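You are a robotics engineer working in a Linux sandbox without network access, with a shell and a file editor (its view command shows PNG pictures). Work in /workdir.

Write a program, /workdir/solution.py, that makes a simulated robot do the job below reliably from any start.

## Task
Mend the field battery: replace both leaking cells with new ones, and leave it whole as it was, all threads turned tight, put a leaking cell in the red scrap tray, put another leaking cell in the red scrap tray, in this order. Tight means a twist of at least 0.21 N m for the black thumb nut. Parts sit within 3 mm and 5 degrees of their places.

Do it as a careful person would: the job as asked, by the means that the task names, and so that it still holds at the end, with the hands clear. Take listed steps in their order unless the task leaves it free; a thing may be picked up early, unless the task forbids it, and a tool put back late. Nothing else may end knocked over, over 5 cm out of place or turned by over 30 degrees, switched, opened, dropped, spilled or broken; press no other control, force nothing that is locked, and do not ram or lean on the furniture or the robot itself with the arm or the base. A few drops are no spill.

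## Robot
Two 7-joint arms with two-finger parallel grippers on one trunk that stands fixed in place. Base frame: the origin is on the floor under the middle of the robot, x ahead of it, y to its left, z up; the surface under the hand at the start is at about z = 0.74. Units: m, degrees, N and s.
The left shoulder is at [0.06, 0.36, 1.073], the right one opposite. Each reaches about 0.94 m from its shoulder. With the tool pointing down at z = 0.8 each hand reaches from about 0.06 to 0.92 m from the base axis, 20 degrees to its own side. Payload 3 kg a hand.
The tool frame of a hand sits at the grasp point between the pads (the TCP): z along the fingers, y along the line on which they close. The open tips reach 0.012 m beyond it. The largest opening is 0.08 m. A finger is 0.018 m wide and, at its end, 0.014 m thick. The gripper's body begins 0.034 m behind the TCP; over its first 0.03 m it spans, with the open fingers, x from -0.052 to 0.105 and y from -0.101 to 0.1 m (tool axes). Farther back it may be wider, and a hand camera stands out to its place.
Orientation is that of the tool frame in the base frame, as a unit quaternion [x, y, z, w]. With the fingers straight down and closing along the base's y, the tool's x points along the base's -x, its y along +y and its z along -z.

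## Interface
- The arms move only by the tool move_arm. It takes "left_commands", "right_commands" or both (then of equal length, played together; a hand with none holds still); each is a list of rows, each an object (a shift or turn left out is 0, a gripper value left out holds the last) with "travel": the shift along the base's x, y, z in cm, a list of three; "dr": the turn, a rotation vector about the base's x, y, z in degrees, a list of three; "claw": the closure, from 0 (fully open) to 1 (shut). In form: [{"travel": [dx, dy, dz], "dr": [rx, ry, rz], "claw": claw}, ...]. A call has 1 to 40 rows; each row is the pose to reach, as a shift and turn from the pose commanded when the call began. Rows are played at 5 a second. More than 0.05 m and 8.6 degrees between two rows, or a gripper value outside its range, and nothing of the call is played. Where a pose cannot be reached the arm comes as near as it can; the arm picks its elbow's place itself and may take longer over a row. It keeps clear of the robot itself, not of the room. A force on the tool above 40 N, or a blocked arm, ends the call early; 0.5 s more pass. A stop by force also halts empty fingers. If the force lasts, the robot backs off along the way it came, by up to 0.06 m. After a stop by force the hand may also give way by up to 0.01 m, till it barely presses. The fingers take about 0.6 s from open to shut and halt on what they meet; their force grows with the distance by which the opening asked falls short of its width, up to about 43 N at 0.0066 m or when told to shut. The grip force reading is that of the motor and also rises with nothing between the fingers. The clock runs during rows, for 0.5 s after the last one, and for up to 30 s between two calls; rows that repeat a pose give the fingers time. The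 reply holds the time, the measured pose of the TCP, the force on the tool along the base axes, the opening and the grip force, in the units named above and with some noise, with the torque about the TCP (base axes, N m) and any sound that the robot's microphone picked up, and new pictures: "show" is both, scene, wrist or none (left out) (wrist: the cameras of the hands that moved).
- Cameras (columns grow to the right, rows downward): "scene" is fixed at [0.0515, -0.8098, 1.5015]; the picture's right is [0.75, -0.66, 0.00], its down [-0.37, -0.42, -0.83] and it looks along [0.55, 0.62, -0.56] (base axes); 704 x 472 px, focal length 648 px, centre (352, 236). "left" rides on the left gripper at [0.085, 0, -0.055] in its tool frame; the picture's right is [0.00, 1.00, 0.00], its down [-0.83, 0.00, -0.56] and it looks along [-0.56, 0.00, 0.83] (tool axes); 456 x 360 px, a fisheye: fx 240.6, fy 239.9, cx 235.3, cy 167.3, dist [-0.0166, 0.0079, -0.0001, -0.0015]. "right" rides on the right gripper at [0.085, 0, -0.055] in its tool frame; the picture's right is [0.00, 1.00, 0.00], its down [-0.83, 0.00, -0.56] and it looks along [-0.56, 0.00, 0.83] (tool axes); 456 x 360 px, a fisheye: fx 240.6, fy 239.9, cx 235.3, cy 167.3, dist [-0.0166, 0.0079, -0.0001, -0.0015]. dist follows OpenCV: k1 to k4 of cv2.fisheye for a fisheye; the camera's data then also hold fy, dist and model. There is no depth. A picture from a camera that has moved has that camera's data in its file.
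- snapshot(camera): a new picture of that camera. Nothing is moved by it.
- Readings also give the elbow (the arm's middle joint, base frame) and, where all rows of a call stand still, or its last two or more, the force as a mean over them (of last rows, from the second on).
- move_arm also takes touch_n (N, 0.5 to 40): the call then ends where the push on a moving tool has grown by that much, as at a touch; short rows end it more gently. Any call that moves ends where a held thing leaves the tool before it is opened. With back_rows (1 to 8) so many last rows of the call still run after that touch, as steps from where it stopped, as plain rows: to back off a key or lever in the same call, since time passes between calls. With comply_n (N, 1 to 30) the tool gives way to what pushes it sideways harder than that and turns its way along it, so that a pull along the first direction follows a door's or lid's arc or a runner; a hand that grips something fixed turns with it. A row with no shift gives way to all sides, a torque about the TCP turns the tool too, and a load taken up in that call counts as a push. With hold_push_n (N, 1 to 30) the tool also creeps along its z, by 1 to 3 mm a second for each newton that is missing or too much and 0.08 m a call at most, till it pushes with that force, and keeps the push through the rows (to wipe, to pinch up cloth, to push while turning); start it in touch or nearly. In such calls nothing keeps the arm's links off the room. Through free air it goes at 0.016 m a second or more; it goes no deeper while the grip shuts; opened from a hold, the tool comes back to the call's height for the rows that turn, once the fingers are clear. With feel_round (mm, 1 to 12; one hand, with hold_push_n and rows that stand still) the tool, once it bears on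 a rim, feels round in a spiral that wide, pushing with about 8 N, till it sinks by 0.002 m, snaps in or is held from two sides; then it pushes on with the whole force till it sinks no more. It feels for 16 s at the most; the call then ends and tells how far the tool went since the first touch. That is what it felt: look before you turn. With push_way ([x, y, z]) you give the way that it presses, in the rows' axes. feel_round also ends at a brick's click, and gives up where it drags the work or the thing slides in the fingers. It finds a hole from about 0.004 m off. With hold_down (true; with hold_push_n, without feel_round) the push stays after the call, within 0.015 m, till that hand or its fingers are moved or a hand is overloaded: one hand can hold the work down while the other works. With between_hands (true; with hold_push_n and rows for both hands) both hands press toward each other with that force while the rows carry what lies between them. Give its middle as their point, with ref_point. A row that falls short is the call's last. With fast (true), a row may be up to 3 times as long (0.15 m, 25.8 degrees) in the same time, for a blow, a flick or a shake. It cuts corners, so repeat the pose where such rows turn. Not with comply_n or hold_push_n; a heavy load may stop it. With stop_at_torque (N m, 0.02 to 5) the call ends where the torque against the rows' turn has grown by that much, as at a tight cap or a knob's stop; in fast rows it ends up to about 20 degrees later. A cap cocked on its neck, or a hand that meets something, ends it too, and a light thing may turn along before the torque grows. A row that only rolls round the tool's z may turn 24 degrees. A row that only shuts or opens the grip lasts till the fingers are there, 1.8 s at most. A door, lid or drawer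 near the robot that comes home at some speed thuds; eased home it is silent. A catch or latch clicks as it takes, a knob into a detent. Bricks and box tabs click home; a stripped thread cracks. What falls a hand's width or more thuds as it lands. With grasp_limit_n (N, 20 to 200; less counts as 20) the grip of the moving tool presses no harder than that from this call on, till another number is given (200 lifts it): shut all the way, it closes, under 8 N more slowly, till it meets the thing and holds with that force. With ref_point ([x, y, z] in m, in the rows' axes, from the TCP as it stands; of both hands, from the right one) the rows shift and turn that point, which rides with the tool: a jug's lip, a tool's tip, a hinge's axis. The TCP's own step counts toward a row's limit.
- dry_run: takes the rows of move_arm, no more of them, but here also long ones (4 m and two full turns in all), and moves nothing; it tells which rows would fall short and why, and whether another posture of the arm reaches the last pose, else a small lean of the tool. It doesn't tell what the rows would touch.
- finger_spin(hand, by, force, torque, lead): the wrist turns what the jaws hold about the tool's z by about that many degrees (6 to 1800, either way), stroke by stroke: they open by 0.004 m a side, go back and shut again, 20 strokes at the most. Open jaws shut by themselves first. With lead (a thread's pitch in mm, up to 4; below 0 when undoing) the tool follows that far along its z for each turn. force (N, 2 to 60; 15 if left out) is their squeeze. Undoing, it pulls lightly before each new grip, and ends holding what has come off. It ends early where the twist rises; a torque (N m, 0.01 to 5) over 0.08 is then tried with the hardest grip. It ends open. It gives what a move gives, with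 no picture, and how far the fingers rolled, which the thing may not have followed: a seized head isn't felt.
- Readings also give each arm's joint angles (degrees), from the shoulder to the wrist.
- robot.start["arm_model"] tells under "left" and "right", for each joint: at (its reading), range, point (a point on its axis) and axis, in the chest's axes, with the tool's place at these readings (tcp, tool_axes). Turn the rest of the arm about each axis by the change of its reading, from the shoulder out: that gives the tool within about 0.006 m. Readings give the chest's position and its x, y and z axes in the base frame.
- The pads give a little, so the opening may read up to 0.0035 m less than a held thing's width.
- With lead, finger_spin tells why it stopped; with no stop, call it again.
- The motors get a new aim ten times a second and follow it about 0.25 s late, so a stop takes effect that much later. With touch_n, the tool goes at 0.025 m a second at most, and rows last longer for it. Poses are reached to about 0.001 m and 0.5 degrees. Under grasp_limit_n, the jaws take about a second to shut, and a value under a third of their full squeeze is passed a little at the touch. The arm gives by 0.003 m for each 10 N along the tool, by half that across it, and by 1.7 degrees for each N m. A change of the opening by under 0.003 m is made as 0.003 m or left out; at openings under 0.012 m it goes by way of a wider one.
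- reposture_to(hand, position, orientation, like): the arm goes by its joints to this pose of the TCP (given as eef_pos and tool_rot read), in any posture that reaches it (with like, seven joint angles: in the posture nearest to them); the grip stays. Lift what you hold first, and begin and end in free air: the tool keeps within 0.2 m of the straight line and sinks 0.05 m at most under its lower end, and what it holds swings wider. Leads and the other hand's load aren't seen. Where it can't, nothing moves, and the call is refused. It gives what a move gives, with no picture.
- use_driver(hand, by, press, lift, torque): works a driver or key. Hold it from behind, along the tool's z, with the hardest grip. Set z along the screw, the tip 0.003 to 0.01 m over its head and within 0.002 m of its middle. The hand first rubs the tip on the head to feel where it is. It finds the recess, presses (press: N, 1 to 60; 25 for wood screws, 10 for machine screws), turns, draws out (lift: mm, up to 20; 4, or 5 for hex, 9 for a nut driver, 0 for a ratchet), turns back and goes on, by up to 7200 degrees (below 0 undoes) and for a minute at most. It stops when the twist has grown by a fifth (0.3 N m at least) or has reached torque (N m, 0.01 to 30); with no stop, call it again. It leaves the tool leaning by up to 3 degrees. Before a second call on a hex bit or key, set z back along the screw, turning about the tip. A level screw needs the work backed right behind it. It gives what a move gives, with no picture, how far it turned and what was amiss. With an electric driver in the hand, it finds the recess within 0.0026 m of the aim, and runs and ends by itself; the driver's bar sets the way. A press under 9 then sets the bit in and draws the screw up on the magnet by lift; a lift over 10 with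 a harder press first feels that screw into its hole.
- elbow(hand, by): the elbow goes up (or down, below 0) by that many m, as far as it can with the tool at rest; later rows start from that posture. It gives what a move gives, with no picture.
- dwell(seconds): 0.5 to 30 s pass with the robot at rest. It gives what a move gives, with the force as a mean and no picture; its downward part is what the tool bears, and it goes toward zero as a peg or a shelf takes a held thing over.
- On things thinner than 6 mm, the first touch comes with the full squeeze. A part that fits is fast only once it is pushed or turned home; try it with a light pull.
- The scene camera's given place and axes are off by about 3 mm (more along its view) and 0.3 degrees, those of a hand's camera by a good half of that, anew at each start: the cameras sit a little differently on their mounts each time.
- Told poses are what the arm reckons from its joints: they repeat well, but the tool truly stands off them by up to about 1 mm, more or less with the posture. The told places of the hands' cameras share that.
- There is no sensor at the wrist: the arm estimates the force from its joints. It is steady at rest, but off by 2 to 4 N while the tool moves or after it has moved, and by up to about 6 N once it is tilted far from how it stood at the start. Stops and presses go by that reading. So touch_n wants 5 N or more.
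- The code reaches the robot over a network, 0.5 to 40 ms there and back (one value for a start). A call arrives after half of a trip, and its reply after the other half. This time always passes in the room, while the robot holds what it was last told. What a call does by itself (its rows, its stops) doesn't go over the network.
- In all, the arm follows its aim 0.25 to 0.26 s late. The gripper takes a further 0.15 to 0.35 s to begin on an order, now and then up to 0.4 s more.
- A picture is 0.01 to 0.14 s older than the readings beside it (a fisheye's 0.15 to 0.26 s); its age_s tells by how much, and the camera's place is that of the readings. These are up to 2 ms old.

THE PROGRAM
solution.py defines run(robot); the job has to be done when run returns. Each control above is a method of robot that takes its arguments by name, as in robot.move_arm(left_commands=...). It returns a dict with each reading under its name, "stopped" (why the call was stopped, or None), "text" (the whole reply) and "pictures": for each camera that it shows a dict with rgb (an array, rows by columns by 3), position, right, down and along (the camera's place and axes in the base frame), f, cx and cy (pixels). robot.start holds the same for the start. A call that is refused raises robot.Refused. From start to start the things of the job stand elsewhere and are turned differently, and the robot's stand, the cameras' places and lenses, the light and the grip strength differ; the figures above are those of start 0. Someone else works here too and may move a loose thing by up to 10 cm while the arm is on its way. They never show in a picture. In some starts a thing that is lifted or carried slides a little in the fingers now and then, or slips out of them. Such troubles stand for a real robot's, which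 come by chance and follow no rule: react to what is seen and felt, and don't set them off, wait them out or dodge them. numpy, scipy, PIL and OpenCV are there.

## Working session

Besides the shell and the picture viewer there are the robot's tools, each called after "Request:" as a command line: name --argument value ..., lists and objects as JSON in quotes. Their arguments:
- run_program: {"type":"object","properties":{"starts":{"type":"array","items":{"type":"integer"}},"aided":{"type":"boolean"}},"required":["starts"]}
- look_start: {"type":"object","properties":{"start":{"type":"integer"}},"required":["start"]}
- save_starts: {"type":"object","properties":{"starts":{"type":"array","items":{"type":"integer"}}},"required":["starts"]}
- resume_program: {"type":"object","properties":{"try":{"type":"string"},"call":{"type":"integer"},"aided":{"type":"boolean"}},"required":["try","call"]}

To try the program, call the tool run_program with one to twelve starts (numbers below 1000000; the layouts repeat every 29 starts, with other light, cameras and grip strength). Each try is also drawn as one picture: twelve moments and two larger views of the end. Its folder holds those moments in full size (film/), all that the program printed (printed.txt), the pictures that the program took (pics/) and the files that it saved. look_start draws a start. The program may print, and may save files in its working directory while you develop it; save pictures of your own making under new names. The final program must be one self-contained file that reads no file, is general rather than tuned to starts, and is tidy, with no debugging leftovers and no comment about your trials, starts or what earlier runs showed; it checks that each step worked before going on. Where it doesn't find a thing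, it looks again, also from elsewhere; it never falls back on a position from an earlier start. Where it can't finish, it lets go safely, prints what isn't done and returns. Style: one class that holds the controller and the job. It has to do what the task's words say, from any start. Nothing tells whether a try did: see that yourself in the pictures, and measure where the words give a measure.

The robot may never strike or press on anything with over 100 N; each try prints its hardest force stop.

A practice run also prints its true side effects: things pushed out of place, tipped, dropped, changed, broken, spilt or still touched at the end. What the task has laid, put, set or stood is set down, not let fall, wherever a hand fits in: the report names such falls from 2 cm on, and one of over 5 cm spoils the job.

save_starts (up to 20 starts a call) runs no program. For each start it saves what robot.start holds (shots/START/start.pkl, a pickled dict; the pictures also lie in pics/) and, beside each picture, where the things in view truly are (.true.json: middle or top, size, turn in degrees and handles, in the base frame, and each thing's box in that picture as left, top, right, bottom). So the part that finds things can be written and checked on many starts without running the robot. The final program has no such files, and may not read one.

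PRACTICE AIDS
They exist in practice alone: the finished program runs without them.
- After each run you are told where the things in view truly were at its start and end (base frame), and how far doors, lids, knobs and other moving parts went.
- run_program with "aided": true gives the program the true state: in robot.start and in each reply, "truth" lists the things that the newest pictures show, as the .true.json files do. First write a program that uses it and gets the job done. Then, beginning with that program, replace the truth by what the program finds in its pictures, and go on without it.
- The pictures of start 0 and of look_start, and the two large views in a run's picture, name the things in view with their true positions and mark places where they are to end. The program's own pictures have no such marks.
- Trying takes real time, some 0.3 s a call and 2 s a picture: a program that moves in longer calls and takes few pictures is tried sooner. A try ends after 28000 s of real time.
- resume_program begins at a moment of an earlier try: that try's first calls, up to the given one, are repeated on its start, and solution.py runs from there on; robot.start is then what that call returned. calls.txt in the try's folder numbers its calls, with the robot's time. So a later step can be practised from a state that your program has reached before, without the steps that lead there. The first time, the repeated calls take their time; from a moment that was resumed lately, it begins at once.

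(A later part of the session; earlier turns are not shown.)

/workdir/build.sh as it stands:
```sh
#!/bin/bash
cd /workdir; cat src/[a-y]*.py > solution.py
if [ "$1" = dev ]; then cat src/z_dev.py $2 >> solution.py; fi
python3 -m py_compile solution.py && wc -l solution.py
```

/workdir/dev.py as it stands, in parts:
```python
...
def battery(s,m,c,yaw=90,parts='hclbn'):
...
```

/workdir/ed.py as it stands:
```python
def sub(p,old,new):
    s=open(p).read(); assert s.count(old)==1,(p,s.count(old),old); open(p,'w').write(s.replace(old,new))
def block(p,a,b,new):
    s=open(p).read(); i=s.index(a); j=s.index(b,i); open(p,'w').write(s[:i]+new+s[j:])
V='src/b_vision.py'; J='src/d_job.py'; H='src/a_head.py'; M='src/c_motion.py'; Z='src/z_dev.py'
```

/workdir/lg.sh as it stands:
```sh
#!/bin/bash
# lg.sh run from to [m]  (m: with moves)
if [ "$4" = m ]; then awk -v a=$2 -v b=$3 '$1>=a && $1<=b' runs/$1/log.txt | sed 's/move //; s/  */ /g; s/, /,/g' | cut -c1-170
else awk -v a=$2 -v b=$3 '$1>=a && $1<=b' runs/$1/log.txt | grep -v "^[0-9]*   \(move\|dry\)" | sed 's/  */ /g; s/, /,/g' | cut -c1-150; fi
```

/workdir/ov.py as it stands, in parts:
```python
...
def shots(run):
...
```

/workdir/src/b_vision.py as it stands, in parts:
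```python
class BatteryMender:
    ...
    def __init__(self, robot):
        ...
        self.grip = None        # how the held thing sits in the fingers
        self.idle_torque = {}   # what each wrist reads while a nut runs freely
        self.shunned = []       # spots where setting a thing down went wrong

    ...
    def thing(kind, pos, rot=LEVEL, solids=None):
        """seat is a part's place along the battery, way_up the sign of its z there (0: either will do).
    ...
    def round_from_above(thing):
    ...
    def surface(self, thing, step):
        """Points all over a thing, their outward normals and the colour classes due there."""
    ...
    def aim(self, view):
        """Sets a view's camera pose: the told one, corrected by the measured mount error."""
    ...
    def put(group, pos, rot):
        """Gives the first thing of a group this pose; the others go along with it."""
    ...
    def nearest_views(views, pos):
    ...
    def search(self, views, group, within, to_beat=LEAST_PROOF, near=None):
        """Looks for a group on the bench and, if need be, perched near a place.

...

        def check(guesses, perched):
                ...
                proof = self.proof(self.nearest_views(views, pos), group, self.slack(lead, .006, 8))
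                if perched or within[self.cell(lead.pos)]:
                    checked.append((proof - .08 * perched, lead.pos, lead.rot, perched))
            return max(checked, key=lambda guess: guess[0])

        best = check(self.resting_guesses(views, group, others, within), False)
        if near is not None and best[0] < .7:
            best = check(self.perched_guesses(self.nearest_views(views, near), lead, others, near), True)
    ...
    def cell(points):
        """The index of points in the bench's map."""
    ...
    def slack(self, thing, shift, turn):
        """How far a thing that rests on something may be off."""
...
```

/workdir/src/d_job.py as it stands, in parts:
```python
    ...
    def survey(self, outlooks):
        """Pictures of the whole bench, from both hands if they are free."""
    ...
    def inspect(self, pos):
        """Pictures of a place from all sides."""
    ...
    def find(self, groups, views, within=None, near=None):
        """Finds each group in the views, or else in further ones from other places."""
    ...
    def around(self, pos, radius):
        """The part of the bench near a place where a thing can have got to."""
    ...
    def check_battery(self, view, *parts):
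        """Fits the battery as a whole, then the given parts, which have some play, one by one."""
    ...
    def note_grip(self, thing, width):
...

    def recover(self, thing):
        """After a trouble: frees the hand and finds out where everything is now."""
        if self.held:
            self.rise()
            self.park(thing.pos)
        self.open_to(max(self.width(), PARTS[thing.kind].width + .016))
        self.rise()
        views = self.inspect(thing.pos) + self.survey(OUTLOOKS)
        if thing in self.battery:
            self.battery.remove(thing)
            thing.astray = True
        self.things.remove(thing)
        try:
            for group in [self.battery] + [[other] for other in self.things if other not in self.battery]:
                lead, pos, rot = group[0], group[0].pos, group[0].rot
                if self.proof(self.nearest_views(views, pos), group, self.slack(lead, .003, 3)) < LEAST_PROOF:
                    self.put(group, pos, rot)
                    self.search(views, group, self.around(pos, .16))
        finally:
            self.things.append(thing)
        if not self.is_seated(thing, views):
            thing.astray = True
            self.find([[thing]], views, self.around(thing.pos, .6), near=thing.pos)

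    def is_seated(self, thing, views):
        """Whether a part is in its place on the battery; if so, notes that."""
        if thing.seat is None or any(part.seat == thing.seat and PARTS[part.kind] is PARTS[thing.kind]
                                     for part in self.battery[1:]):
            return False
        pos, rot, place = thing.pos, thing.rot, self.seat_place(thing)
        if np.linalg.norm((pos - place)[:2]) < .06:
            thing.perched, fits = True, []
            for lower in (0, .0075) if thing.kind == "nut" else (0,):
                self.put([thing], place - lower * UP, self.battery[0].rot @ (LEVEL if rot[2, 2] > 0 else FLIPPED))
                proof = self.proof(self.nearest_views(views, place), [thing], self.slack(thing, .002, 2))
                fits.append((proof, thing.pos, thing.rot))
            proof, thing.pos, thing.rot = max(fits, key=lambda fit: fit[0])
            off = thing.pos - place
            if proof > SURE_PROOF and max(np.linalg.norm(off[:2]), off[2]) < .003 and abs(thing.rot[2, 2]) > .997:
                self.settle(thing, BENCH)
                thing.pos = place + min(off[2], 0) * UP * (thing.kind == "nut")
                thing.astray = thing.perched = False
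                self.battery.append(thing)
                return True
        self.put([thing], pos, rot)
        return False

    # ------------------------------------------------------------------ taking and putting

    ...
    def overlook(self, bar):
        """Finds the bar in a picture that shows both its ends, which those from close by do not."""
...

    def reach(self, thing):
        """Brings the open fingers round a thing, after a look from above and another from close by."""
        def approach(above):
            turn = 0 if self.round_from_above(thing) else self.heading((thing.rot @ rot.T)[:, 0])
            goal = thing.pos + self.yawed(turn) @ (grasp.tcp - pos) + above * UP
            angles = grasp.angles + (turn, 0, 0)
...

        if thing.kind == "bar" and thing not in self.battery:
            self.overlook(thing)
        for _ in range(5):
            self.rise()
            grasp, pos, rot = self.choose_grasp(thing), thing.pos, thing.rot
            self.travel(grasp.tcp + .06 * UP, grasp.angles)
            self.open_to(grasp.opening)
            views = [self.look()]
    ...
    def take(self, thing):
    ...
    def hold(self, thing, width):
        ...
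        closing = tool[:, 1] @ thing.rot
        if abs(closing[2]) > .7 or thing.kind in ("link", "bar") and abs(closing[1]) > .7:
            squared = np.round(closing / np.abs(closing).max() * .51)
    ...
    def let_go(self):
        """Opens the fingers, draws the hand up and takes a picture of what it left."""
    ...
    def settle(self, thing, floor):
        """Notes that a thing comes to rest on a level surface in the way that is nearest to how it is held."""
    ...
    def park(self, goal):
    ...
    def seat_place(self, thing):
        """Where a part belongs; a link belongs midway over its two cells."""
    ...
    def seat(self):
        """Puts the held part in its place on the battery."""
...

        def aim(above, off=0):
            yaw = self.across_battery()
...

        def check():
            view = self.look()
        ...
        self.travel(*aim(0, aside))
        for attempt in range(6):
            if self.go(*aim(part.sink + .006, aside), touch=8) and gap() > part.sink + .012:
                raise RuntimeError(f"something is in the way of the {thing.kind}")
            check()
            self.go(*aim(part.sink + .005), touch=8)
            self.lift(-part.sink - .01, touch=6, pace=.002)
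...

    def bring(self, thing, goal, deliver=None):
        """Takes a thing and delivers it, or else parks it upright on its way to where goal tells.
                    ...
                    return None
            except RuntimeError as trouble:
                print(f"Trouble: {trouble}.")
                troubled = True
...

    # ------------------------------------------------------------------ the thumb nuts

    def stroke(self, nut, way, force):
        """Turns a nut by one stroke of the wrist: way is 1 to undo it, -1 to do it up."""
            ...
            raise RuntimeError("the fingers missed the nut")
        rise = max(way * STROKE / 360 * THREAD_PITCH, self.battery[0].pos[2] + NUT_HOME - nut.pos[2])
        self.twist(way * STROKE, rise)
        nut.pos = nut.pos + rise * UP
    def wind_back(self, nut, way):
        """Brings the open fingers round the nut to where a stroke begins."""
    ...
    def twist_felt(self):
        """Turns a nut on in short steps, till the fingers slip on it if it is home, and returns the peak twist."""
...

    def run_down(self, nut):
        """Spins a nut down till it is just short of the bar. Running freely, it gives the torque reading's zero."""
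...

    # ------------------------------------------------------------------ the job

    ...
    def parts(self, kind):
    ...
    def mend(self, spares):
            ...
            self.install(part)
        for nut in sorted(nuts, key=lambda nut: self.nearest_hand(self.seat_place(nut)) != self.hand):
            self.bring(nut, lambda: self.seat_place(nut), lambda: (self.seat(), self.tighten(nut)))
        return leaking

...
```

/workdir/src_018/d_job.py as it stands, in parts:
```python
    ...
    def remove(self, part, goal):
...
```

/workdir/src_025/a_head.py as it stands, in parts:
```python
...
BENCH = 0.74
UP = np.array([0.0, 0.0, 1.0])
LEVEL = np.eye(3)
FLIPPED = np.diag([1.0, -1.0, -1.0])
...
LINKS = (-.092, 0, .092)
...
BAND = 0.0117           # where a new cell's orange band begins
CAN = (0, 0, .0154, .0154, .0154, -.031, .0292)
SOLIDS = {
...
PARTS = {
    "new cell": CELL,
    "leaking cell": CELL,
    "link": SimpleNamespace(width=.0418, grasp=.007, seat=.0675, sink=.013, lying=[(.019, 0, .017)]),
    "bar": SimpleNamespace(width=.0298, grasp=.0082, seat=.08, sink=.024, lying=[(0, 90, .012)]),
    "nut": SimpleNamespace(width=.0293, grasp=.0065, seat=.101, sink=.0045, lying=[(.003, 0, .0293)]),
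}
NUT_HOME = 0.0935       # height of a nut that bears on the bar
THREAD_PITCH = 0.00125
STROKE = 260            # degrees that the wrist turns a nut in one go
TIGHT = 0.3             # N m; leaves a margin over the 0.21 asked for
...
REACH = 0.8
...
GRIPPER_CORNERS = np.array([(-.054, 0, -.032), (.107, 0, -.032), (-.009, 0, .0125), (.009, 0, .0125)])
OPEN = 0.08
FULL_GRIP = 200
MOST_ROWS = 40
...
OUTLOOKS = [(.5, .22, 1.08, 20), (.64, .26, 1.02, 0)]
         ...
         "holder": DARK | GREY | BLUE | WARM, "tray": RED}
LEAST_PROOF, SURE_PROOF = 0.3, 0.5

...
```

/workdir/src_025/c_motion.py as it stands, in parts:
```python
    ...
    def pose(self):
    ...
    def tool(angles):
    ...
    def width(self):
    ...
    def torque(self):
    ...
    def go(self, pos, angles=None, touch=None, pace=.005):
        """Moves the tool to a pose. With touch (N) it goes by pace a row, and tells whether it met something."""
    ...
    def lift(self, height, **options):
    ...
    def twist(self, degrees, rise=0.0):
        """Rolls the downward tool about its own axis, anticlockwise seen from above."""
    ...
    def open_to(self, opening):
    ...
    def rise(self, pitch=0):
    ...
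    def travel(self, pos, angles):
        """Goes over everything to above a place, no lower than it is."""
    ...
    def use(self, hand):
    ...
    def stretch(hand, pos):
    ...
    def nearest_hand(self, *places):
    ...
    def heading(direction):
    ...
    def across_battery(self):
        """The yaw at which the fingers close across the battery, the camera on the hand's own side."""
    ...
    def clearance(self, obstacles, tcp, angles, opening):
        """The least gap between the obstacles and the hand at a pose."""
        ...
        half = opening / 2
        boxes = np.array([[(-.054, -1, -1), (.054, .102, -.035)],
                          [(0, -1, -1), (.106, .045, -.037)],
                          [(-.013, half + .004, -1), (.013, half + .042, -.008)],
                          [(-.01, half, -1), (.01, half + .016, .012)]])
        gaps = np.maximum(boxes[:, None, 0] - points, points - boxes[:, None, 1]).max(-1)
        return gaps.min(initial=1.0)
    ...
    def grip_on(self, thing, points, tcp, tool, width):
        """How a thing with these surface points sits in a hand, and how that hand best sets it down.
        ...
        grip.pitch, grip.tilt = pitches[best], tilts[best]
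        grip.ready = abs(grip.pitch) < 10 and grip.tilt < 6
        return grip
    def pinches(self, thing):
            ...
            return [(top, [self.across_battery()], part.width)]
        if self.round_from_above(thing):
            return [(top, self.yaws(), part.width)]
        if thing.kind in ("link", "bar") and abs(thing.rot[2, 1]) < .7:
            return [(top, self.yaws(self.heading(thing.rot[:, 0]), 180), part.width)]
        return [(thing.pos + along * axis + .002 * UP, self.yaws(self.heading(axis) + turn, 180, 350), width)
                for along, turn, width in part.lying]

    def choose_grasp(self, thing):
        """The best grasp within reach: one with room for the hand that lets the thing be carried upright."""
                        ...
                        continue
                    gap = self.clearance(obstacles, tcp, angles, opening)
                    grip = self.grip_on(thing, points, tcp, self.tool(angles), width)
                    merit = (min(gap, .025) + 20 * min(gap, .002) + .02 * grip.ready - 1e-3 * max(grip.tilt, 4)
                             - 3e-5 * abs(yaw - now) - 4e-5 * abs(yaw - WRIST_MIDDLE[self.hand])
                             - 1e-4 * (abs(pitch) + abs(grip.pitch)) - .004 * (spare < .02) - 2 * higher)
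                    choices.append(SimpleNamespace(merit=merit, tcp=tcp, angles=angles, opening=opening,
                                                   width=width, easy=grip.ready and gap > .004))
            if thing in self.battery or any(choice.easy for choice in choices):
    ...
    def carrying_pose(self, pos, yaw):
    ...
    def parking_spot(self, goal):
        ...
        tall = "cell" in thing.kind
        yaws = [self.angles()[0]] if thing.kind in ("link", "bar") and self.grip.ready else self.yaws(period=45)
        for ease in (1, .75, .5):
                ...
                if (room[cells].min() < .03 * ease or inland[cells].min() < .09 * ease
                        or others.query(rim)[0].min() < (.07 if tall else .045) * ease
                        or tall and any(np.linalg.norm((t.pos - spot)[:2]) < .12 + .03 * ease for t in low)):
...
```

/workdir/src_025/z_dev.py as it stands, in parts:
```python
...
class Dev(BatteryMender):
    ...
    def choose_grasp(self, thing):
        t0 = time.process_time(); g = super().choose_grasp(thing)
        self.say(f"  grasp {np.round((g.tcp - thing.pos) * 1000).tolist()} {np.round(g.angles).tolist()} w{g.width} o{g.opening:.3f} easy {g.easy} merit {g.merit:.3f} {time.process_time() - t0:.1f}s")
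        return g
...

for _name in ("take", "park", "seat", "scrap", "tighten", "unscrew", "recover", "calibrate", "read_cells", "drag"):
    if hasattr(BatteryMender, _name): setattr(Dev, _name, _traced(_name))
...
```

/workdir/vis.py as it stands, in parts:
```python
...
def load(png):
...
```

```bash
cd /workdir
python3 - <<'E'
from ed import *
# --- hand shape
sub(M,'''        boxes = np.array([[(-.054, -1, -1), (.054, .102, -.035)],
                          [(0, -1, -1), (.106, .045, -.037)],
                          [(-.013, half + .004, -1), (.013, half + .042, -.008)],
                          [(-.01, half, -1), (.01, half + .016, .012)]])
''','''        boxes = np.array(GRIPPER_BODY + [[(-.013, half + .004, -1), (.013, half + .042, -.008)],
                                         [(-.01, half, -1), (.01, half + .016, .012)]])
''')
sub(H,'''OPEN = 0.08
''','''# Boxes round one half of the gripper's body, its bracket and its camera: (least corner, greatest corner).
GRIPPER_BODY = [[(-.024, -1, -1), (.024, .102, -.034)], [(-.034, -1, -1), (.034, .102, -.047)],
                [(-.054, -1, -1), (.06, .028, -.043)], [(.06, -1, -1), (.106, .035, -.035)]]
OPEN = 0.08
''')
sub(H,'''CAN = (0''','''PEG = 0.017             # width of the peg on a link
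CAN = (0''')
sub(H,'lying=[(.019, 0, .017)]','lying=[(.019, 0, PEG)]')
sub(M,'grip.ready = abs(grip.pitch) < 10 and grip.tilt < 6','grip.ready = abs(grip.pitch) < 10 and grip.tilt < 6 and width == PARTS[thing.kind].width')
block(M,'        if self.round_from_above(thing):\n            return [(top','        return [(thing.pos + along','''        if thing.kind in ("link", "bar") and abs(thing.rot[2, 1]) < .7:
            by_peg = [(thing.pos + .022 * axis, self.yaws(), PEG)] * (thing.kind == "link" and axis[2] > .8)
            return [(top, self.yaws(self.heading(thing.rot[:, 0]), 180), part.width)] + by_peg
        if abs(axis[2]) > .8:
            return [(top, self.yaws(), part.width)]
''')
sub(M,'''                    gap = self.clearance(obstacles, tcp, angles, opening)
                    grip = self.grip_on(thing, points, tcp, self.tool(angles), width)
                    merit = (min(gap, .025) + 20 * min(gap, .002) + .02 * grip.ready - 1e-3 * max(grip.tilt, 4)
''','''                    gap = self.clearance(obstacles, tcp, angles, opening)
                    grip = self.grip_on(thing, points, tcp, self.tool(angles), width)
                    failures = sum(np.abs(angles - failed).max() < 12 for failed in self.failed_grasps)
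                    merit = (min(gap, .025) + 20 * min(gap, .002) + .02 * (grip.ready - failures)
                             - 1e-3 * max(grip.tilt, 4)
''')
sub(M,'''                                                   width=width, easy=grip.ready and gap > .004))''','''                                                   width=width, gap=gap,
                                                   easy=grip.ready and gap > .004 and not failures))''')
sub(M,'''        yaws = [self.angles()[0]] if''','''        margin = .07 if tall else .045 if self.grip.ready else .09
        yaws = [self.angles()[0]] if''')
sub(M,'(.07 if tall else .045) * ease','margin * ease')
sub(V,'''        self.idle_torque = {}   # what each wrist reads while a nut runs freely
''','''        self.failed_grasps = []     # the tool's angles in the tries since it last held something
        self.knocked_off = []   # links that have to be put back
        self.idling = {}        # per stud: the hand that ran its nut down, and the torque it read then
''')
# --- perched guesses must not sink into the bench
sub(V,'''                if perched or within[self.cell(lead.pos)]:
''','''                sunk = self.surface(lead, .01)[0][:, 2].min() < BENCH - .003
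                if not sunk if perched else within[self.cell(lead.pos)]:
''')
# --- recovery
block(J,'    def recover(self, thing):','    # ------------------------------------------------------------------ taking and putting','''    def recover(self, thing):
        """After a trouble: frees the hand and finds out where everything is now."""
        scene = thing.pos
        if self.held:
            self.rise()
            self.park(scene)
        self.open_to(max(self.width(), PARTS[thing.kind].width + .016))
        self.rise()
        views = self.inspect(scene) + self.survey(OUTLOOKS)
        if thing in self.battery:
            self.battery.remove(thing)
        self.things.remove(thing)
        try:
            for group in [self.battery] + [[other] for other in self.things if other not in self.battery]:
                lead, pos, rot = group[0], group[0].pos, group[0].rot
                if self.proof(self.nearest_views(views, pos), group, self.slack(lead, .003, 3)) < LEAST_PROOF:
                    self.put(group, pos, rot)
                    self.search(views, group, self.around(pos, .16))
        finally:
            self.things.append(thing)
        self.locate(thing, views)
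        if not self.parts("bar") and abs((scene - self.battery[0].pos) @ self.battery[0].rot[:, 1]) < .1:
            for link in self.parts("link"):
                if link is not thing and not self.locate(link, views):
                    self.knocked_off.append(link)

    def locate(self, part, views):
        """Finds a part that may have fallen, and tells whether it is in its place on the battery."""
        if part in self.battery:
            self.battery.remove(part)
        seated = self.fit_in_seat(part, views)
        part.astray = not seated
        if seated:
            self.battery.append(part)
        else:
            self.find([[part]], views, self.around(part.pos, .6), near=part.pos)
        return seated

    def fit_in_seat(self, thing, views):
        """Moves a part into its seat if the views show it there, and tells whether they do."""
        if thing.seat is None or any(part.seat == thing.seat and PARTS[part.kind] is PARTS[thing.kind]
                                     for part in self.battery[1:]):
            return False
        pos, rot, place = thing.pos, thing.rot, self.seat_place(thing)
        if np.linalg.norm((pos - place)[:2]) < .06:
            thing.perched, fits = True, []
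            for lower in (0, .0075) if thing.kind == "nut" else (0,):
                self.put([thing], place - lower * UP, self.battery[0].rot @ (LEVEL if rot[2, 2] > 0 else FLIPPED))
                proof = self.proof(self.nearest_views(views, place), [thing], self.slack(thing, .002, 2))
                fits.append((proof, thing.pos, thing.rot))
            proof, thing.pos, thing.rot = max(fits, key=lambda fit: fit[0])
            if LEAST_PROOF < proof < GOOD_PROOF:
                self.search(views, [thing], self.around(place, .06), proof - PERCHED_DOUBT / 2, near=place)
            off = thing.pos - place
            if proof > .4 and max(np.linalg.norm(off[:2]), off[2]) < .003 and abs(thing.rot[2, 2]) > .997:
                self.settle(thing, BENCH)
                thing.pos, thing.perched = place + min(off[2], 0) * UP * (thing.kind == "nut"), False
                return True
        self.put([thing], pos, rot)
        return False

''')
sub(H,'LEAST_PROOF, SURE_PROOF = 0.3, 0.5','LEAST_PROOF, SURE_PROOF, GOOD_PROOF = 0.3, 0.5, 0.7\nPERCHED_DOUBT = 0.08    # a pose that is free in every way has to fit better by this much')
sub(V,'proof - .08 * perched','proof - PERCHED_DOUBT * perched')
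sub(V,'best[0] < .7:','best[0] < GOOD_PROOF:')
# --- reach / drag
sub(J,'''    def reach(self, thing):''','''    def drag(self, bar):
        """Hooks the fingertips into two of the bar's holes and draws it away from what it lies beside."""
        obstacles = self.obstacles(bar)
        offsets = obstacles[obstacles[:, 2] > BENCH + .03] - bar.pos
        way = -bar.rot[:, 1] * np.sign(offsets[np.linalg.norm(offsets, axis=1).argmin()] @ bar.rot[:, 1])
        angles, opening = np.array([self.yaws(self.heading(-way), 360, 360)[0], -22, 0]), LINKS[-1] - .014
        middle = bar.pos + .005 * way - self.tool(angles) @ GRIPPER_CORNERS[-1]
        tcp = max((middle + bar.rot[:, 0] * hole / 2 for hole in LINKS[::2]),
                  key=lambda tcp: self.clearance(obstacles, tcp, angles, opening))
        self.travel(tcp, angles)
        self.open_to(opening)
        self.go(tcp + .012 * UP, angles, touch=8)
        self.lift(-.016, touch=6, pace=.0015)
        self.go(self.pose()[0] + .08 * way, touch=20)
        self.lift(.02)
        bar.pos = bar.pos + .08 * way

    def reach(self, thing):''')
sub(J,'''            self.travel(grasp.tcp + .06 * UP, grasp.angles)
''','''            if grasp.gap < .002 and thing.kind == "bar" and thing.pos[2] < BENCH + .009:
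                self.drag(thing)
                raise RuntimeError("the bar had to be drawn clear first")
            self.travel(grasp.tcp + .06 * UP, grasp.angles)
''')
sub(J,'''        def approach(above):
''','''        def approach(above):
            self.failed_grasps = failed + [grasp.angles]
''')
sub(J,'''        if thing.kind == "bar" and thing not in self.battery:
            self.overlook(thing)
        for _ in range(5):
''','''        failed = self.failed_grasps
        if thing.kind == "bar" and thing not in self.battery:
            self.overlook(thing)
        for _ in range(5):
            self.failed_grasps = failed
''')
sub(J,'''        if abs(closing[2]) > .7 or thing.kind in ("link", "bar") and abs(closing[1]) > .7:''','''        if abs(closing[2]) > .7 or thing.kind in ("link", "bar") and width == PARTS[thing.kind].width:''')
sub(J,'''        thing.astray = thing.perched = False
        self.note_grip(thing, width)
''','''        thing.astray = thing.perched = False
        self.failed_grasps = []
        self.note_grip(thing, width)
''')
block(J,'    def bring(self, thing','    # ------------------------------------------------------------------ the thumb nuts','''    def persist(self, thing, step):
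        """Repeats a step till it is done with a thing. After each trouble it finds out where everything is."""
        troubled = False
        for _ in range(12):
            try:
                if troubled:
                    self.recover(thing)
                troubled = False
                if step():
                    return
            except RuntimeError as trouble:
                print(f"Trouble: {trouble}.")
                troubled = True
        raise TimeoutError(f"the {thing.kind} could not be put in place")

    def bring(self, thing, goal, deliver=None):
        """Takes a thing and delivers it, or else parks it upright on its way to where goal tells.

        It is parked first if it has fallen over, if it lies where only the other hand reaches,
        or if its fall has knocked a link off the battery.
        """
        def step():
            hand = self.nearest_hand(thing.pos, goal())
            direct = max(self.stretch(hand, thing.pos), self.stretch(hand, goal())) < REACH
            self.use(hand if direct else self.nearest_hand(thing.pos))
            self.take(thing)
            if deliver and direct and self.grip.ready and not self.knocked_off:
                deliver()
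                return True
            self.park(goal())
            while self.knocked_off:
                self.install(self.knocked_off.pop())
            return not deliver and abs(thing.rot[2, 2]) > .9

        self.persist(thing, step)

    def install(self, part):
        def deliver():
            self.seat()
            if part.kind == "nut":
                self.run_down(part)

        self.bring(part, lambda: self.seat_place(part), deliver)

''')
block(J,'    def run_down(self, nut):','    # ------------------------------------------------------------------ the job','''    def travel_left(self, nut):
        return nut.pos[2] - self.battery[0].pos[2] - NUT_HOME

    def run_down(self, nut):
        """Spins a nut down till it is just short of the bar. Running freely, it gives the torque reading's zero."""
        torques = []
        self.go(nut.pos + PARTS["nut"].grasp * UP, touch=8)
        while self.travel_left(nut) > STROKE / 360 * THREAD_PITCH:
            self.stroke(nut, -1, 20)
            torques.append(self.torque())
        self.idling[nut.seat] = self.hand, np.median(torques)
        self.check_battery(self.let_go(), nut)

    def tighten(self, nut):
        """Turns a nut that has been run down till it has twice borne the full twist."""
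        if nut not in self.battery or self.travel_left(nut) > .003:
            self.install(nut)
        hand, zero = self.idling[nut.seat]
        self.use(hand)
        self.reach(nut)
        twists = np.zeros(0)
        while len(twists) < 9 and np.sum(twists > TIGHT) < 2:
            self.wind_back(nut, -1)
            twists = np.append(twists, self.twist_felt() - zero)
        nut.pos, self.failed_grasps = nut.pos - self.travel_left(nut) * UP, []
        self.check_battery(self.let_go(), nut)
        if np.sum(twists > TIGHT) < 2:
            raise RuntimeError(f"a nut bears only {np.median(twists):.2f} N m")
        print(f"A nut is tight at {twists[-1]:.2f} N m.")
        return True

''')
sub(J,'''        rise = max(way * STROKE / 360 * THREAD_PITCH, self.battery[0].pos[2] + NUT_HOME - nut.pos[2])
''','''        rise = way * STROKE / 360 * THREAD_PITCH
''')
sub(J,'''        for nut in sorted(nuts, key=lambda nut: self.nearest_hand(self.seat_place(nut)) != self.hand):
            self.bring(nut, lambda: self.seat_place(nut), lambda: (self.seat(), self.tighten(nut)))
''','''        nuts.sort(key=lambda nut: self.nearest_hand(self.seat_place(nut)) != self.hand)
        for nut in nuts:
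            self.install(nut)
        for nut in nuts[::-1]:      # only now, for a nut tightened by itself tips the bar
            self.persist(nut, lambda: self.tighten(nut))
''')
sub(J,'''        except RuntimeError as trouble:
            print(f"Giving up''','''        except (RuntimeError, TimeoutError) as trouble:
            print(f"Giving up''')
sub(Z,'''    def is_seated(self, thing, views):
        r = super().is_seated(thing, views)''','''    def fit_in_seat(self, thing, views):
        r = super().fit_in_seat(thing, views)''')
sub(Z,'easy {g.easy}','gap {g.gap:.3f} easy {g.easy}')
sub(Z,'"calibrate",','"calibrate", "run_down",')
E
python3 mkres.py runs/025_start19 133
cat > x_exp.py <<'E'


class Exp(Res):
    def exp(self):
        bar = self.all("bar")[0]
        self.install(bar)
        self.tell("bar on")
E
./build.sh dev "x_res.py x_exp.py"
```

```text
call 573 held None
1595 solution.py
```

Request:
resume_program --try "runs/025_start19" --call 573 --aided true

```text
start 19: the program ran to its end; ended at 1111 s after 149 calls; force stops 0; side effects: none; picture: runs/032_start19/film.png
truly, at the start (base frame, m): blue dry cell middle [0.585, 0.065, 0.778], turned -90.0 degrees; blue dry cell middle [0.585, 0.019, 0.778], turned -90.0 degrees; blue dry cell middle [0.625, -0.298, 0.77], turned 98.0 degrees; blue dry cell middle [0.477, -0.309, 0.776], turned -72.0 degrees; blue dry cell middle [0.585, -0.119, 0.778], turned -90.0 degrees; blue dry cell middle [0.585, -0.165, 0.778], turned -90.0 degrees; yellow cell link middle [0.585, 0.042, 0.819], turned -90.0 degrees; yellow cell link middle [0.585, -0.05, 0.819], turned -90.0 degrees; yellow cell link middle [0.585, -0.142, 0.819], turned -90.0 degrees; clamp bar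 middle [0.585, -0.05, 0.82], turned -90.0 degrees; black thumb nut middle [0.585, 0.11, 0.833], turned -90.0 degrees; black thumb nut middle [0.585, -0.21, 0.833], turned -90.0 degrees; leaking cell middle [0.585, -0.027, 0.778], turned -90.0 degrees; leaking cell middle [0.585, -0.073, 0.778], turned -90.0 degrees; cells scrap top [0.55, 0.237, 0.744], turned -106.0 degrees; red scrap tray middle [0.55, 0.237, 0.76], turned -106.0 degrees
truly, at the end (base frame, m): blue dry cell middle [0.584, 0.064, 0.778], turned -90.0 degrees; yellow cell link middle [0.584, 0.041, 0.819], turned -90.0 degrees; yellow cell link middle [0.584, -0.051, 0.819], turned -89.0 degrees; yellow cell link middle [0.584, -0.142, 0.819], turned -90.0 degrees; clamp bar middle [0.584, -0.05, 0.82], turned -90.0 degrees; black thumb nut middle [0.409, 0.031, 0.748], turned -92.0 degrees; black thumb nut middle [0.437, -0.16, 0.748], turned 126.0 degrees; leaking cell middle [0.498, 0.448, 0.77], turned -91.0 degrees; leaking cell middle [0.433, 0.354, 0.77], turned -90.0 degrees; cells scrap top [0.55, 0.237, 0.744], turned -106.0 degrees; cell holder middle [0.584, -0.051, 0.789], turned -90.0 degrees; leaflet middle [0.868, 0.06, 0.873], turned -100.0 degrees; red scrap tray middle [0.55, 0.237, 0.76], turned -106.0 degrees
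Trouble: the bar had to be drawn clear first.
Trouble: the bar does not go into its place.
bar on T 0.09 nut 126.0 [0.74, 0.755] bar [0.814, 0.826]
```

```bash
cd /workdir && ./lg.sh 032_start19 0 12 m | cut -c1-150; ./lg.sh 032_start19 30 100 | grep -v "look\|fit \(leak\|tray\)" | cut -c1-130
```

```text
0 take bar [right] t870.2
1 r t871.1 2r [0.03,0.03,0.04] -> [0.5121,-0.0591,0.9405] [-3.6,0.2,-0.0] F[0.2,-1.2,0.9] T0.11 w0.0799 j7 2.2 
2 look #0
2 fit bar 0.77 at [0.5118,-0.0593,0.746] h86.4 up 1.0 moved [-0.7,-0.5,0.0] err [-1.2,0.7,-0.0] tilt 180
2 search bar False 0.79 [0.5118,-0.0593,0.746] up 1.00 err [-1.2,0.7,-0.0] tilt 180 0.2s
3 grasp [0.0,0.0,12.0] [86.0,-5.0,0.0] w0.0298 o0.054 gap -0.022 easy False merit -0.454 0.1s
3 drag bar [right] t871.1
4 r t872.9 4r [0.12,4.58,-6.55] -> [0.5134,-0.013,0.8752] [-3.6,-22.0,-0.2] F[-0.1,-0.4,-0.1] T0.15 w0.0799 j7 2.9 
5 r t873.7 1r [] 0.025000000000000022 -> [0.5134,-0.0131,0.8751] [-3.6,-21.9,-0.2] F[-0.1,-0.3,-0.1] T0.15 w0.0799 j7 2.9 
6 r t878.4 21r [-0.01,-0.02,-10.21] {'touch_n': 8} -> [0.513,-0.0131,0.7725] [-3.3,-22.1,-0.1] F[-0.2,0.4,0.7] T0.28 w0.0799 j7 -3.8 
7 r t880.5 11r [0.0,0.0,-1.6] {'touch_n': 6} -> [0.5138,-0.0134,0.7656] [-3.3,-22.3,0.1] F[0.6,0.8,1.4] T0.15 w0.0799 j7 -4.5 ["stopped in row 8 (righ
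8 r t884.4 17r [-7.98,0.5,0.0] {'touch_n': 20} -> [0.4338,-0.0081,0.7657] [-3.3,-22.3,-0.1] F[1.6,0.1,-1.4] T-0.03 w0.0799 j7 -0.4 
9 r t885.4 2r [0.0,0.0,2.0] -> [0.4339,-0.0081,0.7854] [-3.3,-22.3,-0.1] F[0.5,0.7,-2.5] T0.02 w0.0799 j7 1.3 
9 !! take: the bar had to be drawn clear first
9 recover bar [right] t885.4
10 r t886.1 1r [] 0.0012500000000000844 -> [0.434,-0.0081,0.7853] [-3.3,-22.1,-0.1] F[0.5,0.9,-2.5] T0.01 w0.0799 j7 1.3 
11 r t887.5 4r [0.0,0.0,8.97] -> [0.4338,-0.0087,0.8751] [-3.3,-22.1,-0.1] F[0.5,0.9,-0.9] T-0.27 w0.0799 j7 8.9 
12 r t888.2 1r [] 0.0 -> [0.4338,-0.0086,0.8749] [-3.3,-22.1,-0.1] F[0.5,0.9,-0.8] T-0.25 w0.0799 j7 8.9 
35 fit holder 0.73 at [0.5834,-0.0494,0.74] h90.2 up 1.0 moved [0.1,-0.3,0.0] 
35 fit nut 0.17 at [0.4692,-0.163,0.7475] h-150.5 up 1.0 moved [-3.9,-3.6,0.0] err [31.2,-3.0,-0.5] tilt 0
35 search nut True 0.73 [0.4374,-0.1591,0.7475] up 1.00 err [-0.6,0.9,-0.5] tilt 0 1.3s
35 fit nut 0.00 at [0.4788,0.0326,0.7475] h-20.0 up 1.0 moved [0.1,0.0,0.0] err [69.8,1.6,-0.5] tilt 0
35 search nut True 0.80 [0.4083,0.0316,0.7475] up 1.00 err [-0.7,0.6,-0.5] tilt 0 0.7s
35 seated bar False err [-20.1,-2.3,-0.0] tilt 180
35 search bar True 0.85 [0.4513,-0.0515,0.746] up 1.00 err [-0.7,0.5,-0.0] tilt 180 5.1s
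36 take bar [right] t927.5
38 fit bar 0.72 at [0.4503,-0.0518,0.746] h98.9 up 1.0 moved [-1.0,-0.3,0.0] err [-1.7,0.2,-0.0] tilt 180
38 search bar False 0.73 [0.4503,-0.0518,0.746] up 1.00 err [-1.7,0.2,-0.0] tilt 180 0.3s
39 grasp [0.0,0.0,8.0] [99.0,0.0,0.0] w0.0298 o0.054 gap 0.005 easy True merit 0.057 0.0s
42 fit bar 0.91 at [0.4511,-0.0518,0.746] h98.8 up 1.0 moved [0.8,-0.0,0.0] err [-0.9,0.2,-0.0] tilt 180
42 search bar False 0.91 [0.4511,-0.0518,0.746] up 1.00 err [-0.9,0.2,-0.0] tilt 180 0.3s
45 fit bar 0.87 at [0.4509,-0.052,0.746] h98.8 up 1.0 moved [-0.2,-0.1,0.0] err [-1.1,0.0,-0.0] tilt 180
45 search bar False 0.83 [0.4509,-0.052,0.746] up 1.00 err [-1.1,0.0,-0.0] tilt 180 0.3s
48 fit bar 0.82 at [0.4513,-0.0521,0.7456] h98.8 up 1.0 moved [-0.2,-0.2,-0.4] err [-0.7,-0.1,-0.4] tilt 180
50 seat bar [right] t948.1
52 grip bar 0.77 [0.6,0.1,8.5] pitch -0.5 tilt 0.0 err [-0.7,0.1,-0.7] tilt 180
52 fit holder 0.71 at [0.5837,-0.0497,0.74] h90.4 up 1.0 moved [0.2,-0.3,0.0] 
55 grip bar 0.77 [0.7,-0.0,8.2] pitch -0.5 tilt 0.0 err [-0.1,0.6,0.6] tilt 180
55 fit holder 0.80 at [0.5837,-0.049,0.74] h90.3 up 1.0 moved [0.1,0.7,0.0] 
60 grip bar 0.78 [0.7,0.1,8.6] pitch -0.5 tilt 0.0 err [-0.1,0.5,0.1] tilt 180
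60 fit holder 0.80 at [0.5836,-0.0489,0.74] h90.3 up 1.0 moved [-0.1,0.0,0.0] 
65 grip bar 0.78 [0.7,0.2,8.2] pitch -0.5 tilt 0.0 err [-1.1,0.5,-0.3] tilt 180
65 fit holder 0.76 at [0.5825,-0.0488,0.74] h90.5 up 1.0 moved [-1.1,0.2,0.0] 
70 grip bar 0.80 [0.8,0.1,8.1] pitch -0.5 tilt 0.0 err [-0.7,0.7,0.6] tilt 180
70 fit holder 0.83 at [0.5834,-0.049,0.74] h90.3 up 1.0 moved [1.0,-0.3,0.0] 
75 grip bar 0.78 [0.8,0.2,8.1] pitch -0.5 tilt 0.0 err [-0.9,0.3,0.3] tilt 179
75 fit holder 0.81 at [0.5835,-0.0486,0.74] h90.3 up 1.0 moved [0.1,0.4,0.0] 
80 grip bar 0.80 [0.9,0.0,8.1] pitch -0.5 tilt 0.0 err [-0.4,-0.3,-0.0] tilt 180
80 fit holder 0.74 at [0.5836,-0.0493,0.74] h90.3 up 1.0 moved [0.1,-0.7,0.0] 
83 !! seat: the bar does not go into its place
83 recover bar bar [right] t1011.3
84 park bar [right] t1012.3
87 grip bar 0.77 [0.8,0.1,8.5] pitch -0.5 tilt 0.0 err [-0.9,0.1,-0.4] tilt 180
92 fit bar 0.84 at [0.3522,-0.2067,0.746] h90.3 up 1.0 moved [-0.4,1.1,0.0] err [-0.8,1.3,0.0] tilt 180
```

```bash
cd /workdir && ./lg.sh 032_start19 53 83 m | grep "touch_n': 6" | cut -c1-130; ./lg.sh 032_start19 118 149 m | grep -v look | cut -c1-140 | tail -22; python3 - <<'E'
import pickle
S=pickle.load(open('/workdir/runs/032_start19/shots.pkl','rb'))
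for k,s in enumerate(S):
    if 55<=s['n']<=80 or s['n']>135: print(k,s['n'],[(t['name'][:8],t['centre'],t['yaw'],t['tilt']) for t in s['truth'] if 'centre' in t and t['centre'][2]>.8])
E
```

```text
57 r t958.3 18r [0.0,0.0,-3.4] {'touch_n': 6} -> [0.5838,-0.0486,0.851] [90.2,-0.5,-0.3] F[0.8,-2.4,-1.2] T0.21 w0.0298 j7 -84.1 [
62 r t968.5 18r [0.0,0.0,-3.4] {'touch_n': 6} -> [0.5836,-0.0491,0.8502] [90.2,-0.6,0.3] F[0.2,-0.8,-2.7] T0.16 w0.0298 j7 -84.8 [
67 r t978.8 18r [0.0,0.0,-3.4] {'touch_n': 6} -> [0.5835,-0.0488,0.8508] [90.2,-0.6,-0.1] F[0.1,0.1,-1.8] T0.17 w0.0298 j7 -84.9 [
72 r t989.3 18r [0.0,0.0,-3.4] {'touch_n': 6} -> [0.5837,-0.0487,0.8509] [90.3,-0.7,-0.1] F[-0.2,-0.4,-2.1] T0.18 w0.0298 j7 -85.1
77 r t999.7 18r [0.0,0.0,-3.4] {'touch_n': 6} -> [0.584,-0.0488,0.8507] [90.2,-0.6,-0.0] F[1.3,0.6,-3.7] T0.11 w0.0298 j7 -85.3 ["
82 r t1010.4 18r [0.0,0.0,-3.4] {'touch_n': 6} -> [0.5841,-0.0493,0.8505] [90.0,-0.5,-0.2] F[-0.3,0.4,-3.5] T0.11 w0.0298 j7 -85.1
132 r t1083.7 6r [0.0,0.0,2.8] {'touch_n': 25} -> [0.3515,-0.2072,0.7824] [90.0,-0.3,0.0] F[0.2,1.8,-3.5] T-0.04 w0.0298 j7 -80.5 
133 r t1085.0 4r [0.0,0.0,9.27] -> [0.3518,-0.207,0.875] [90.0,-0.3,0.0] F[-1.7,0.6,-4.2] T-0.26 w0.0298 j7 -52.9 
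133 seat bar [right] t1085.0
134 r t1086.9 7r [16.2,15.73,-0.06] -> [0.5132,-0.0493,0.8743] [90.4,0.0,-0.2] F[-0.7,-0.8,-3.1] T0.18 w0.0298 j7 -64.7 
135 grip bar 0.72 [0.3,0.2,8.5] pitch -0.2 tilt 0.1 err [-0.9,0.4,-0.2] tilt 180
135 fit holder 0.76 at [0.5834,-0.0492,0.74] h90.3 up 1.0 moved [-0.0,0.3,0.0] 
136 r t1088.7 2r [0.03,-0.0,0.1] -> [0.5141,-0.0492,0.8757] [89.8,-0.4,0.1] F[-0.2,-0.1,-3.0] T0.11 w0.0298 j7 -64.9 
137 r t1090.0 4r [-0.06,-0.01,-1.72] {'touch_n': 8} -> [0.5136,-0.0498,0.8581] [89.8,-0.4,0.1] F[-0.2,-0.1,-2.4] T0.36 w0.0298 j7 -65.9 
138 grip bar 0.77 [0.4,0.2,8.1] pitch -0.2 tilt 0.1 err [-0.6,0.8,-0.0] tilt 180
138 fit holder 0.79 at [0.584,-0.0487,0.74] h90.3 up 1.0 moved [0.6,0.5,0.0] 
139 r t1094.5 15r [7.06,0.15,-0.1] {'touch_n': 8} -> [0.5839,-0.0483,0.8575] [90.3,-0.2,-0.0] F[-1.7,-0.3,-3.8] T0.12 w0.0298 j7 -69.9 
140 r t1096.2 18r [0.0,0.0,-3.4] {'touch_n': 6} -> [0.5842,-0.049,0.8509] [90.3,-0.2,-0.0] F[-0.5,-0.1,-3.5] T0.19 w0.0298 j7 -70.2 ["stoppe
141 r t1097.2 2r [0.0,0.0,0.72] -> [0.5838,-0.0481,0.8585] [90.3,-0.2,-0.0] F[0.4,-0.7,-3.7] T-0.11 w0.0298 j7 -69.7 
142 r t1100.5 14r [-6.96,-0.06,-0.04] {'touch_n': 8} -> [0.5147,-0.0492,0.8582] [90.3,-0.2,-0.0] F[1.4,-0.1,-4.0] T0.08 w0.0298 j7 -64.9 
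143 grip bar 0.75 [0.4,0.1,8.4] pitch -0.2 tilt 0.1 err [-0.4,0.4,-0.2] tilt 180
143 fit holder 0.81 at [0.5838,-0.0493,0.74] h90.3 up 1.0 moved [-0.3,-0.6,0.0] 
144 r t1104.7 14r [6.91,0.03,-0.08] {'touch_n': 8} -> [0.5837,-0.0485,0.8571] [89.9,-0.1,0.1] F[-1.5,-1.3,-2.4] T0.15 w0.0298 j7 -69.4 
145 r t1108.8 18r [0.0,0.0,-3.4] {'touch_n': 6} -> [0.5839,-0.0493,0.8284] [90.0,-0.3,0.0] F[-0.8,0.0,-0.6] T0.28 w0.0298 j7 -70.5 ["stopped
146 r t1110.0 1r [] 0.4275 -> [0.584,-0.0492,0.8285] [90.0,-0.3,0.0] F[-0.9,0.0,2.2] T0.26 w0.0458 j7 -70.5 
147 r t1110.9 2r [0.0,0.0,3.0] -> [0.5845,-0.0491,0.8586] [90.0,-0.3,0.0] F[0.5,0.1,-0.2] T0.09 w0.0458 j7 -69.2 
148 fit holder 0.81 at [0.5834,-0.049,0.74] h90.3 up 1.0 moved [-0.4,0.3,0.0] 
148 fit bar 0.80 at [0.5834,-0.0486,0.82] h90.2 up 1.0 moved [0.0,0.4,0.0] err [-0.6,1.4,-0.0] tilt 180
14 55 [('yellow c', [0.584, 0.041, 0.819], -90.0, 0), ('yellow c', [0.584, -0.051, 0.819], -89.0, 0), ('yellow c', [0.584, -0.142, 0.819], -90.0, 0), ('clamp ba', [0.514, -0.051, 0.85], -90.0, 180)]
15 60 [('yellow c', [0.584, 0.041, 0.819], -90.0, 0), ('yellow c', [0.584, -0.051, 0.819], -89.0, 0), ('yellow c', [0.584, -0.142, 0.819], -90.0, 0), ('clamp ba', [0.514, -0.05, 0.85], -90.0, 180)]
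16 65 [('yellow c', [0.584, 0.041, 0.819], -90.0, 0), ('yellow c', [0.584, -0.051, 0.819], -89.0, 0), ('yellow c', [0.584, -0.142, 0.819], -90.0, 0), ('clamp ba', [0.515, -0.05, 0.85], -90.0, 180)]
17 70 [('yellow c', [0.584, 0.041, 0.819], -90.0, 0), ('yellow c', [0.584, -0.051, 0.819], -89.0, 0), ('yellow c', [0.584, -0.142, 0.819], -90.0, 0), ('clamp ba', [0.513, -0.05, 0.85], -90.0, 180)]
18 75 [('yellow c', [0.584, 0.041, 0.819], -90.0, 0), ('yellow c', [0.584, -0.051, 0.819], -89.0, 0), ('yellow c', [0.584, -0.142, 0.819], -90.0, 0), ('clamp ba', [0.514, -0.049, 0.85], -90.0, 179)]
19 80 [('yellow c', [0.584, 0.041, 0.819], -90.0, 0), ('yellow c', [0.584, -0.051, 0.819], -89.0, 0), ('yellow c', [0.584, -0.142, 0.819], -90.0, 0), ('clamp ba', [0.514, -0.048, 0.85], -90.0, 180)]
35 138 [('yellow c', [0.584, 0.041, 0.819], -90.0, 0), ('yellow c', [0.584, -0.051, 0.819], -89.0, 0), ('yellow c', [0.584, -0.142, 0.819], -90.0, 0), ('clamp ba', [0.514, -0.051, 0.85], -90.0, 180)]
36 143 [('yellow c', [0.584, 0.041, 0.819], -90.0, 0), ('yellow c', [0.584, -0.051, 0.819], -89.0, 0), ('yellow c', [0.584, -0.142, 0.819], -90.0, 0), ('clamp ba', [0.515, -0.05, 0.85], -90.0, 180)]
37 148 [('yellow c', [0.584, 0.041, 0.819], -90.0, 0), ('yellow c', [0.584, -0.051, 0.819], -89.0, 0), ('yellow c', [0.584, -0.142, 0.819], -90.0, 0), ('clamp ba', [0.584, -0.05, 0.82], -90.0, 180), ('leaflet', [0.868, 0.06, 0.873], -100.0, 0)]
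```

```bash
cd /workdir && cat > att.py <<'E'
# seating attempts per kind: the heights (mm over the last) at which each push-down stopped
import glob,sys,re,collections
R=collections.defaultdict(list)
for d in sorted(sum([glob.glob(f'runs/{r}_start*') for r in sys.argv[1:]],[])):
    try: L=open(d+'/log.txt').read().split('\n')
    except Exception: continue
    cur=None
    for l in L+['0 end']:
        m=re.match(r'\d+ (\S.*)',l)
        if m and not m.group(1).startswith('search'):
            if cur and cur[1]: R[cur[0]].append((d[5:],cur[1],m.group(1).startswith('!!')))
            s=re.match(r'seat +(\w+)',m.group(1)); cur=(s.group(1),[]) if s else None
        elif cur and "'touch_n': 6" in l: cur[1].append(float(re.search(r'-> \[\S+ \S+ (\S+)\]',l).group(1)))
for k,v in R.items():
    print(k,collections.Counter(len(x[1]) for x in v))
    for d,z,bad in v:
        if len(z)>1: print('    ',d,[round(1000*(a-.74)) for a in z],'FAIL'*bad)
E
python3 att.py 018 021 022 024 025
```

```text
new Counter({1: 36, 2: 11})
     018_start2 [81, 81] 
     018_start2 [84, 83] 
     018_start8 [82, 81] FAIL
     018_start8 [80, 61] 
     018_start8 [83, 83] 
     018_start9 [82, 82] 
     022_start12 [94, 93] 
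     024_start15 [79, 60] 
     025_start19 [82, 60] 
     025_start20 [86, 84] 
     025_start21 [75, 59] 
link Counter({1: 22})
bar Counter({1: 17, 4: 8, 2: 1, 3: 1})
     018_start2 [88, 88, 88, 88] FAIL
     018_start8 [111, 89] 
     022_start5 [112, 112, 112, 111] FAIL
     022_start5 [111, 110, 111, 111] FAIL
     022_start5 [111, 111, 111, 111] FAIL
     022_start5 [112, 112, 112, 112] FAIL
     022_start5 [112, 112, 112, 112] FAIL
     022_start5 [111, 111, 111, 111] FAIL
     022_start5 [112, 112, 112, 112] FAIL
     022_start8 [110, 110, 88] 
nut Counter({1: 51, 2: 14})
     018_start2 [110, 111] 
     018_start8 [112, 111] 
     018_start8 [110, 111] 
     018_start9 [111, 107] 
     022_start1 [112, 111] 
     022_start12 [111, 107] 
     022_start12 [111, 107] 
     022_start3 [111, 108] 
     022_start3 [111, 107] 
     022_start3 [112, 109] 
     022_start3 [115, 114] 
     022_start8 [111, 111] 
     024_start15 [112, 108] 
     024_start16 [111, 107] 
```

```bash
cd /workdir && python3 - <<'E'
from ed import *
sub(H,'''NUT_HOME =''','''# How the aim of the bar is varied from try to try: (along the battery, across it, degrees).
NUDGES = np.array([(0, 0, 0), (1, 0, 0), (-1, 0, 0), (0, 0, 1), (0, 0, -1), (0, 1, 0), (0, -1, 0)]) * (.0012, .001, .35)
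NUT_HOME =''')
block(J,'        def aim(above, off=0):','        def check():','''        def aim(above, off=0, turn=0):
            yaw = self.across_battery() + turn
            if thing.kind in ("link", "bar"):
                yaw -= (self.heading(thing.rot[:, 0]) - self.angles()[0] + 90) % 180 - 90
            return self.carrying_pose(self.seat_place(thing) + above * UP + off, yaw)

''')
sub(J,'''        for attempt in range(6):
            if self.go(*aim(part.sink''','''        for attempt, (along, sideways, turn) in enumerate(NUDGES * (thing.kind == "bar")):
            if self.go(*aim(part.sink''')
sub(J,'self.go(*aim(part.sink + .005), touch=8)','self.go(*aim(part.sink + .005, self.battery[0].rot @ (along, sideways, 0), turn), touch=8)')
E
python3 mkres.py runs/025_start24 108; grep -n "^4[89][0-9] " runs/025_start24/log.txt | grep -v move | sed -n '1,3p;12,20p' | cut -c1-120
cat > x_exp.py <<'E'


class Exp(Res):
    def exp(self):
        self.install(self.all("link", True)[0])
E
./build.sh dev "x_res.py x_exp.py"
```

```text
call 488 held None
617:480   look #105
619:482   look #106
623:486   look #107
646:495 search link False 0.68 [0.5547, 0.1157, 0.7465] up 1.00 err [-0.3, 0.7, 0.0] tilt 0 0.3s
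648:496 !! take: something is in the way to the link
649:496 recover link  [right] t745.1
1595 solution.py
```

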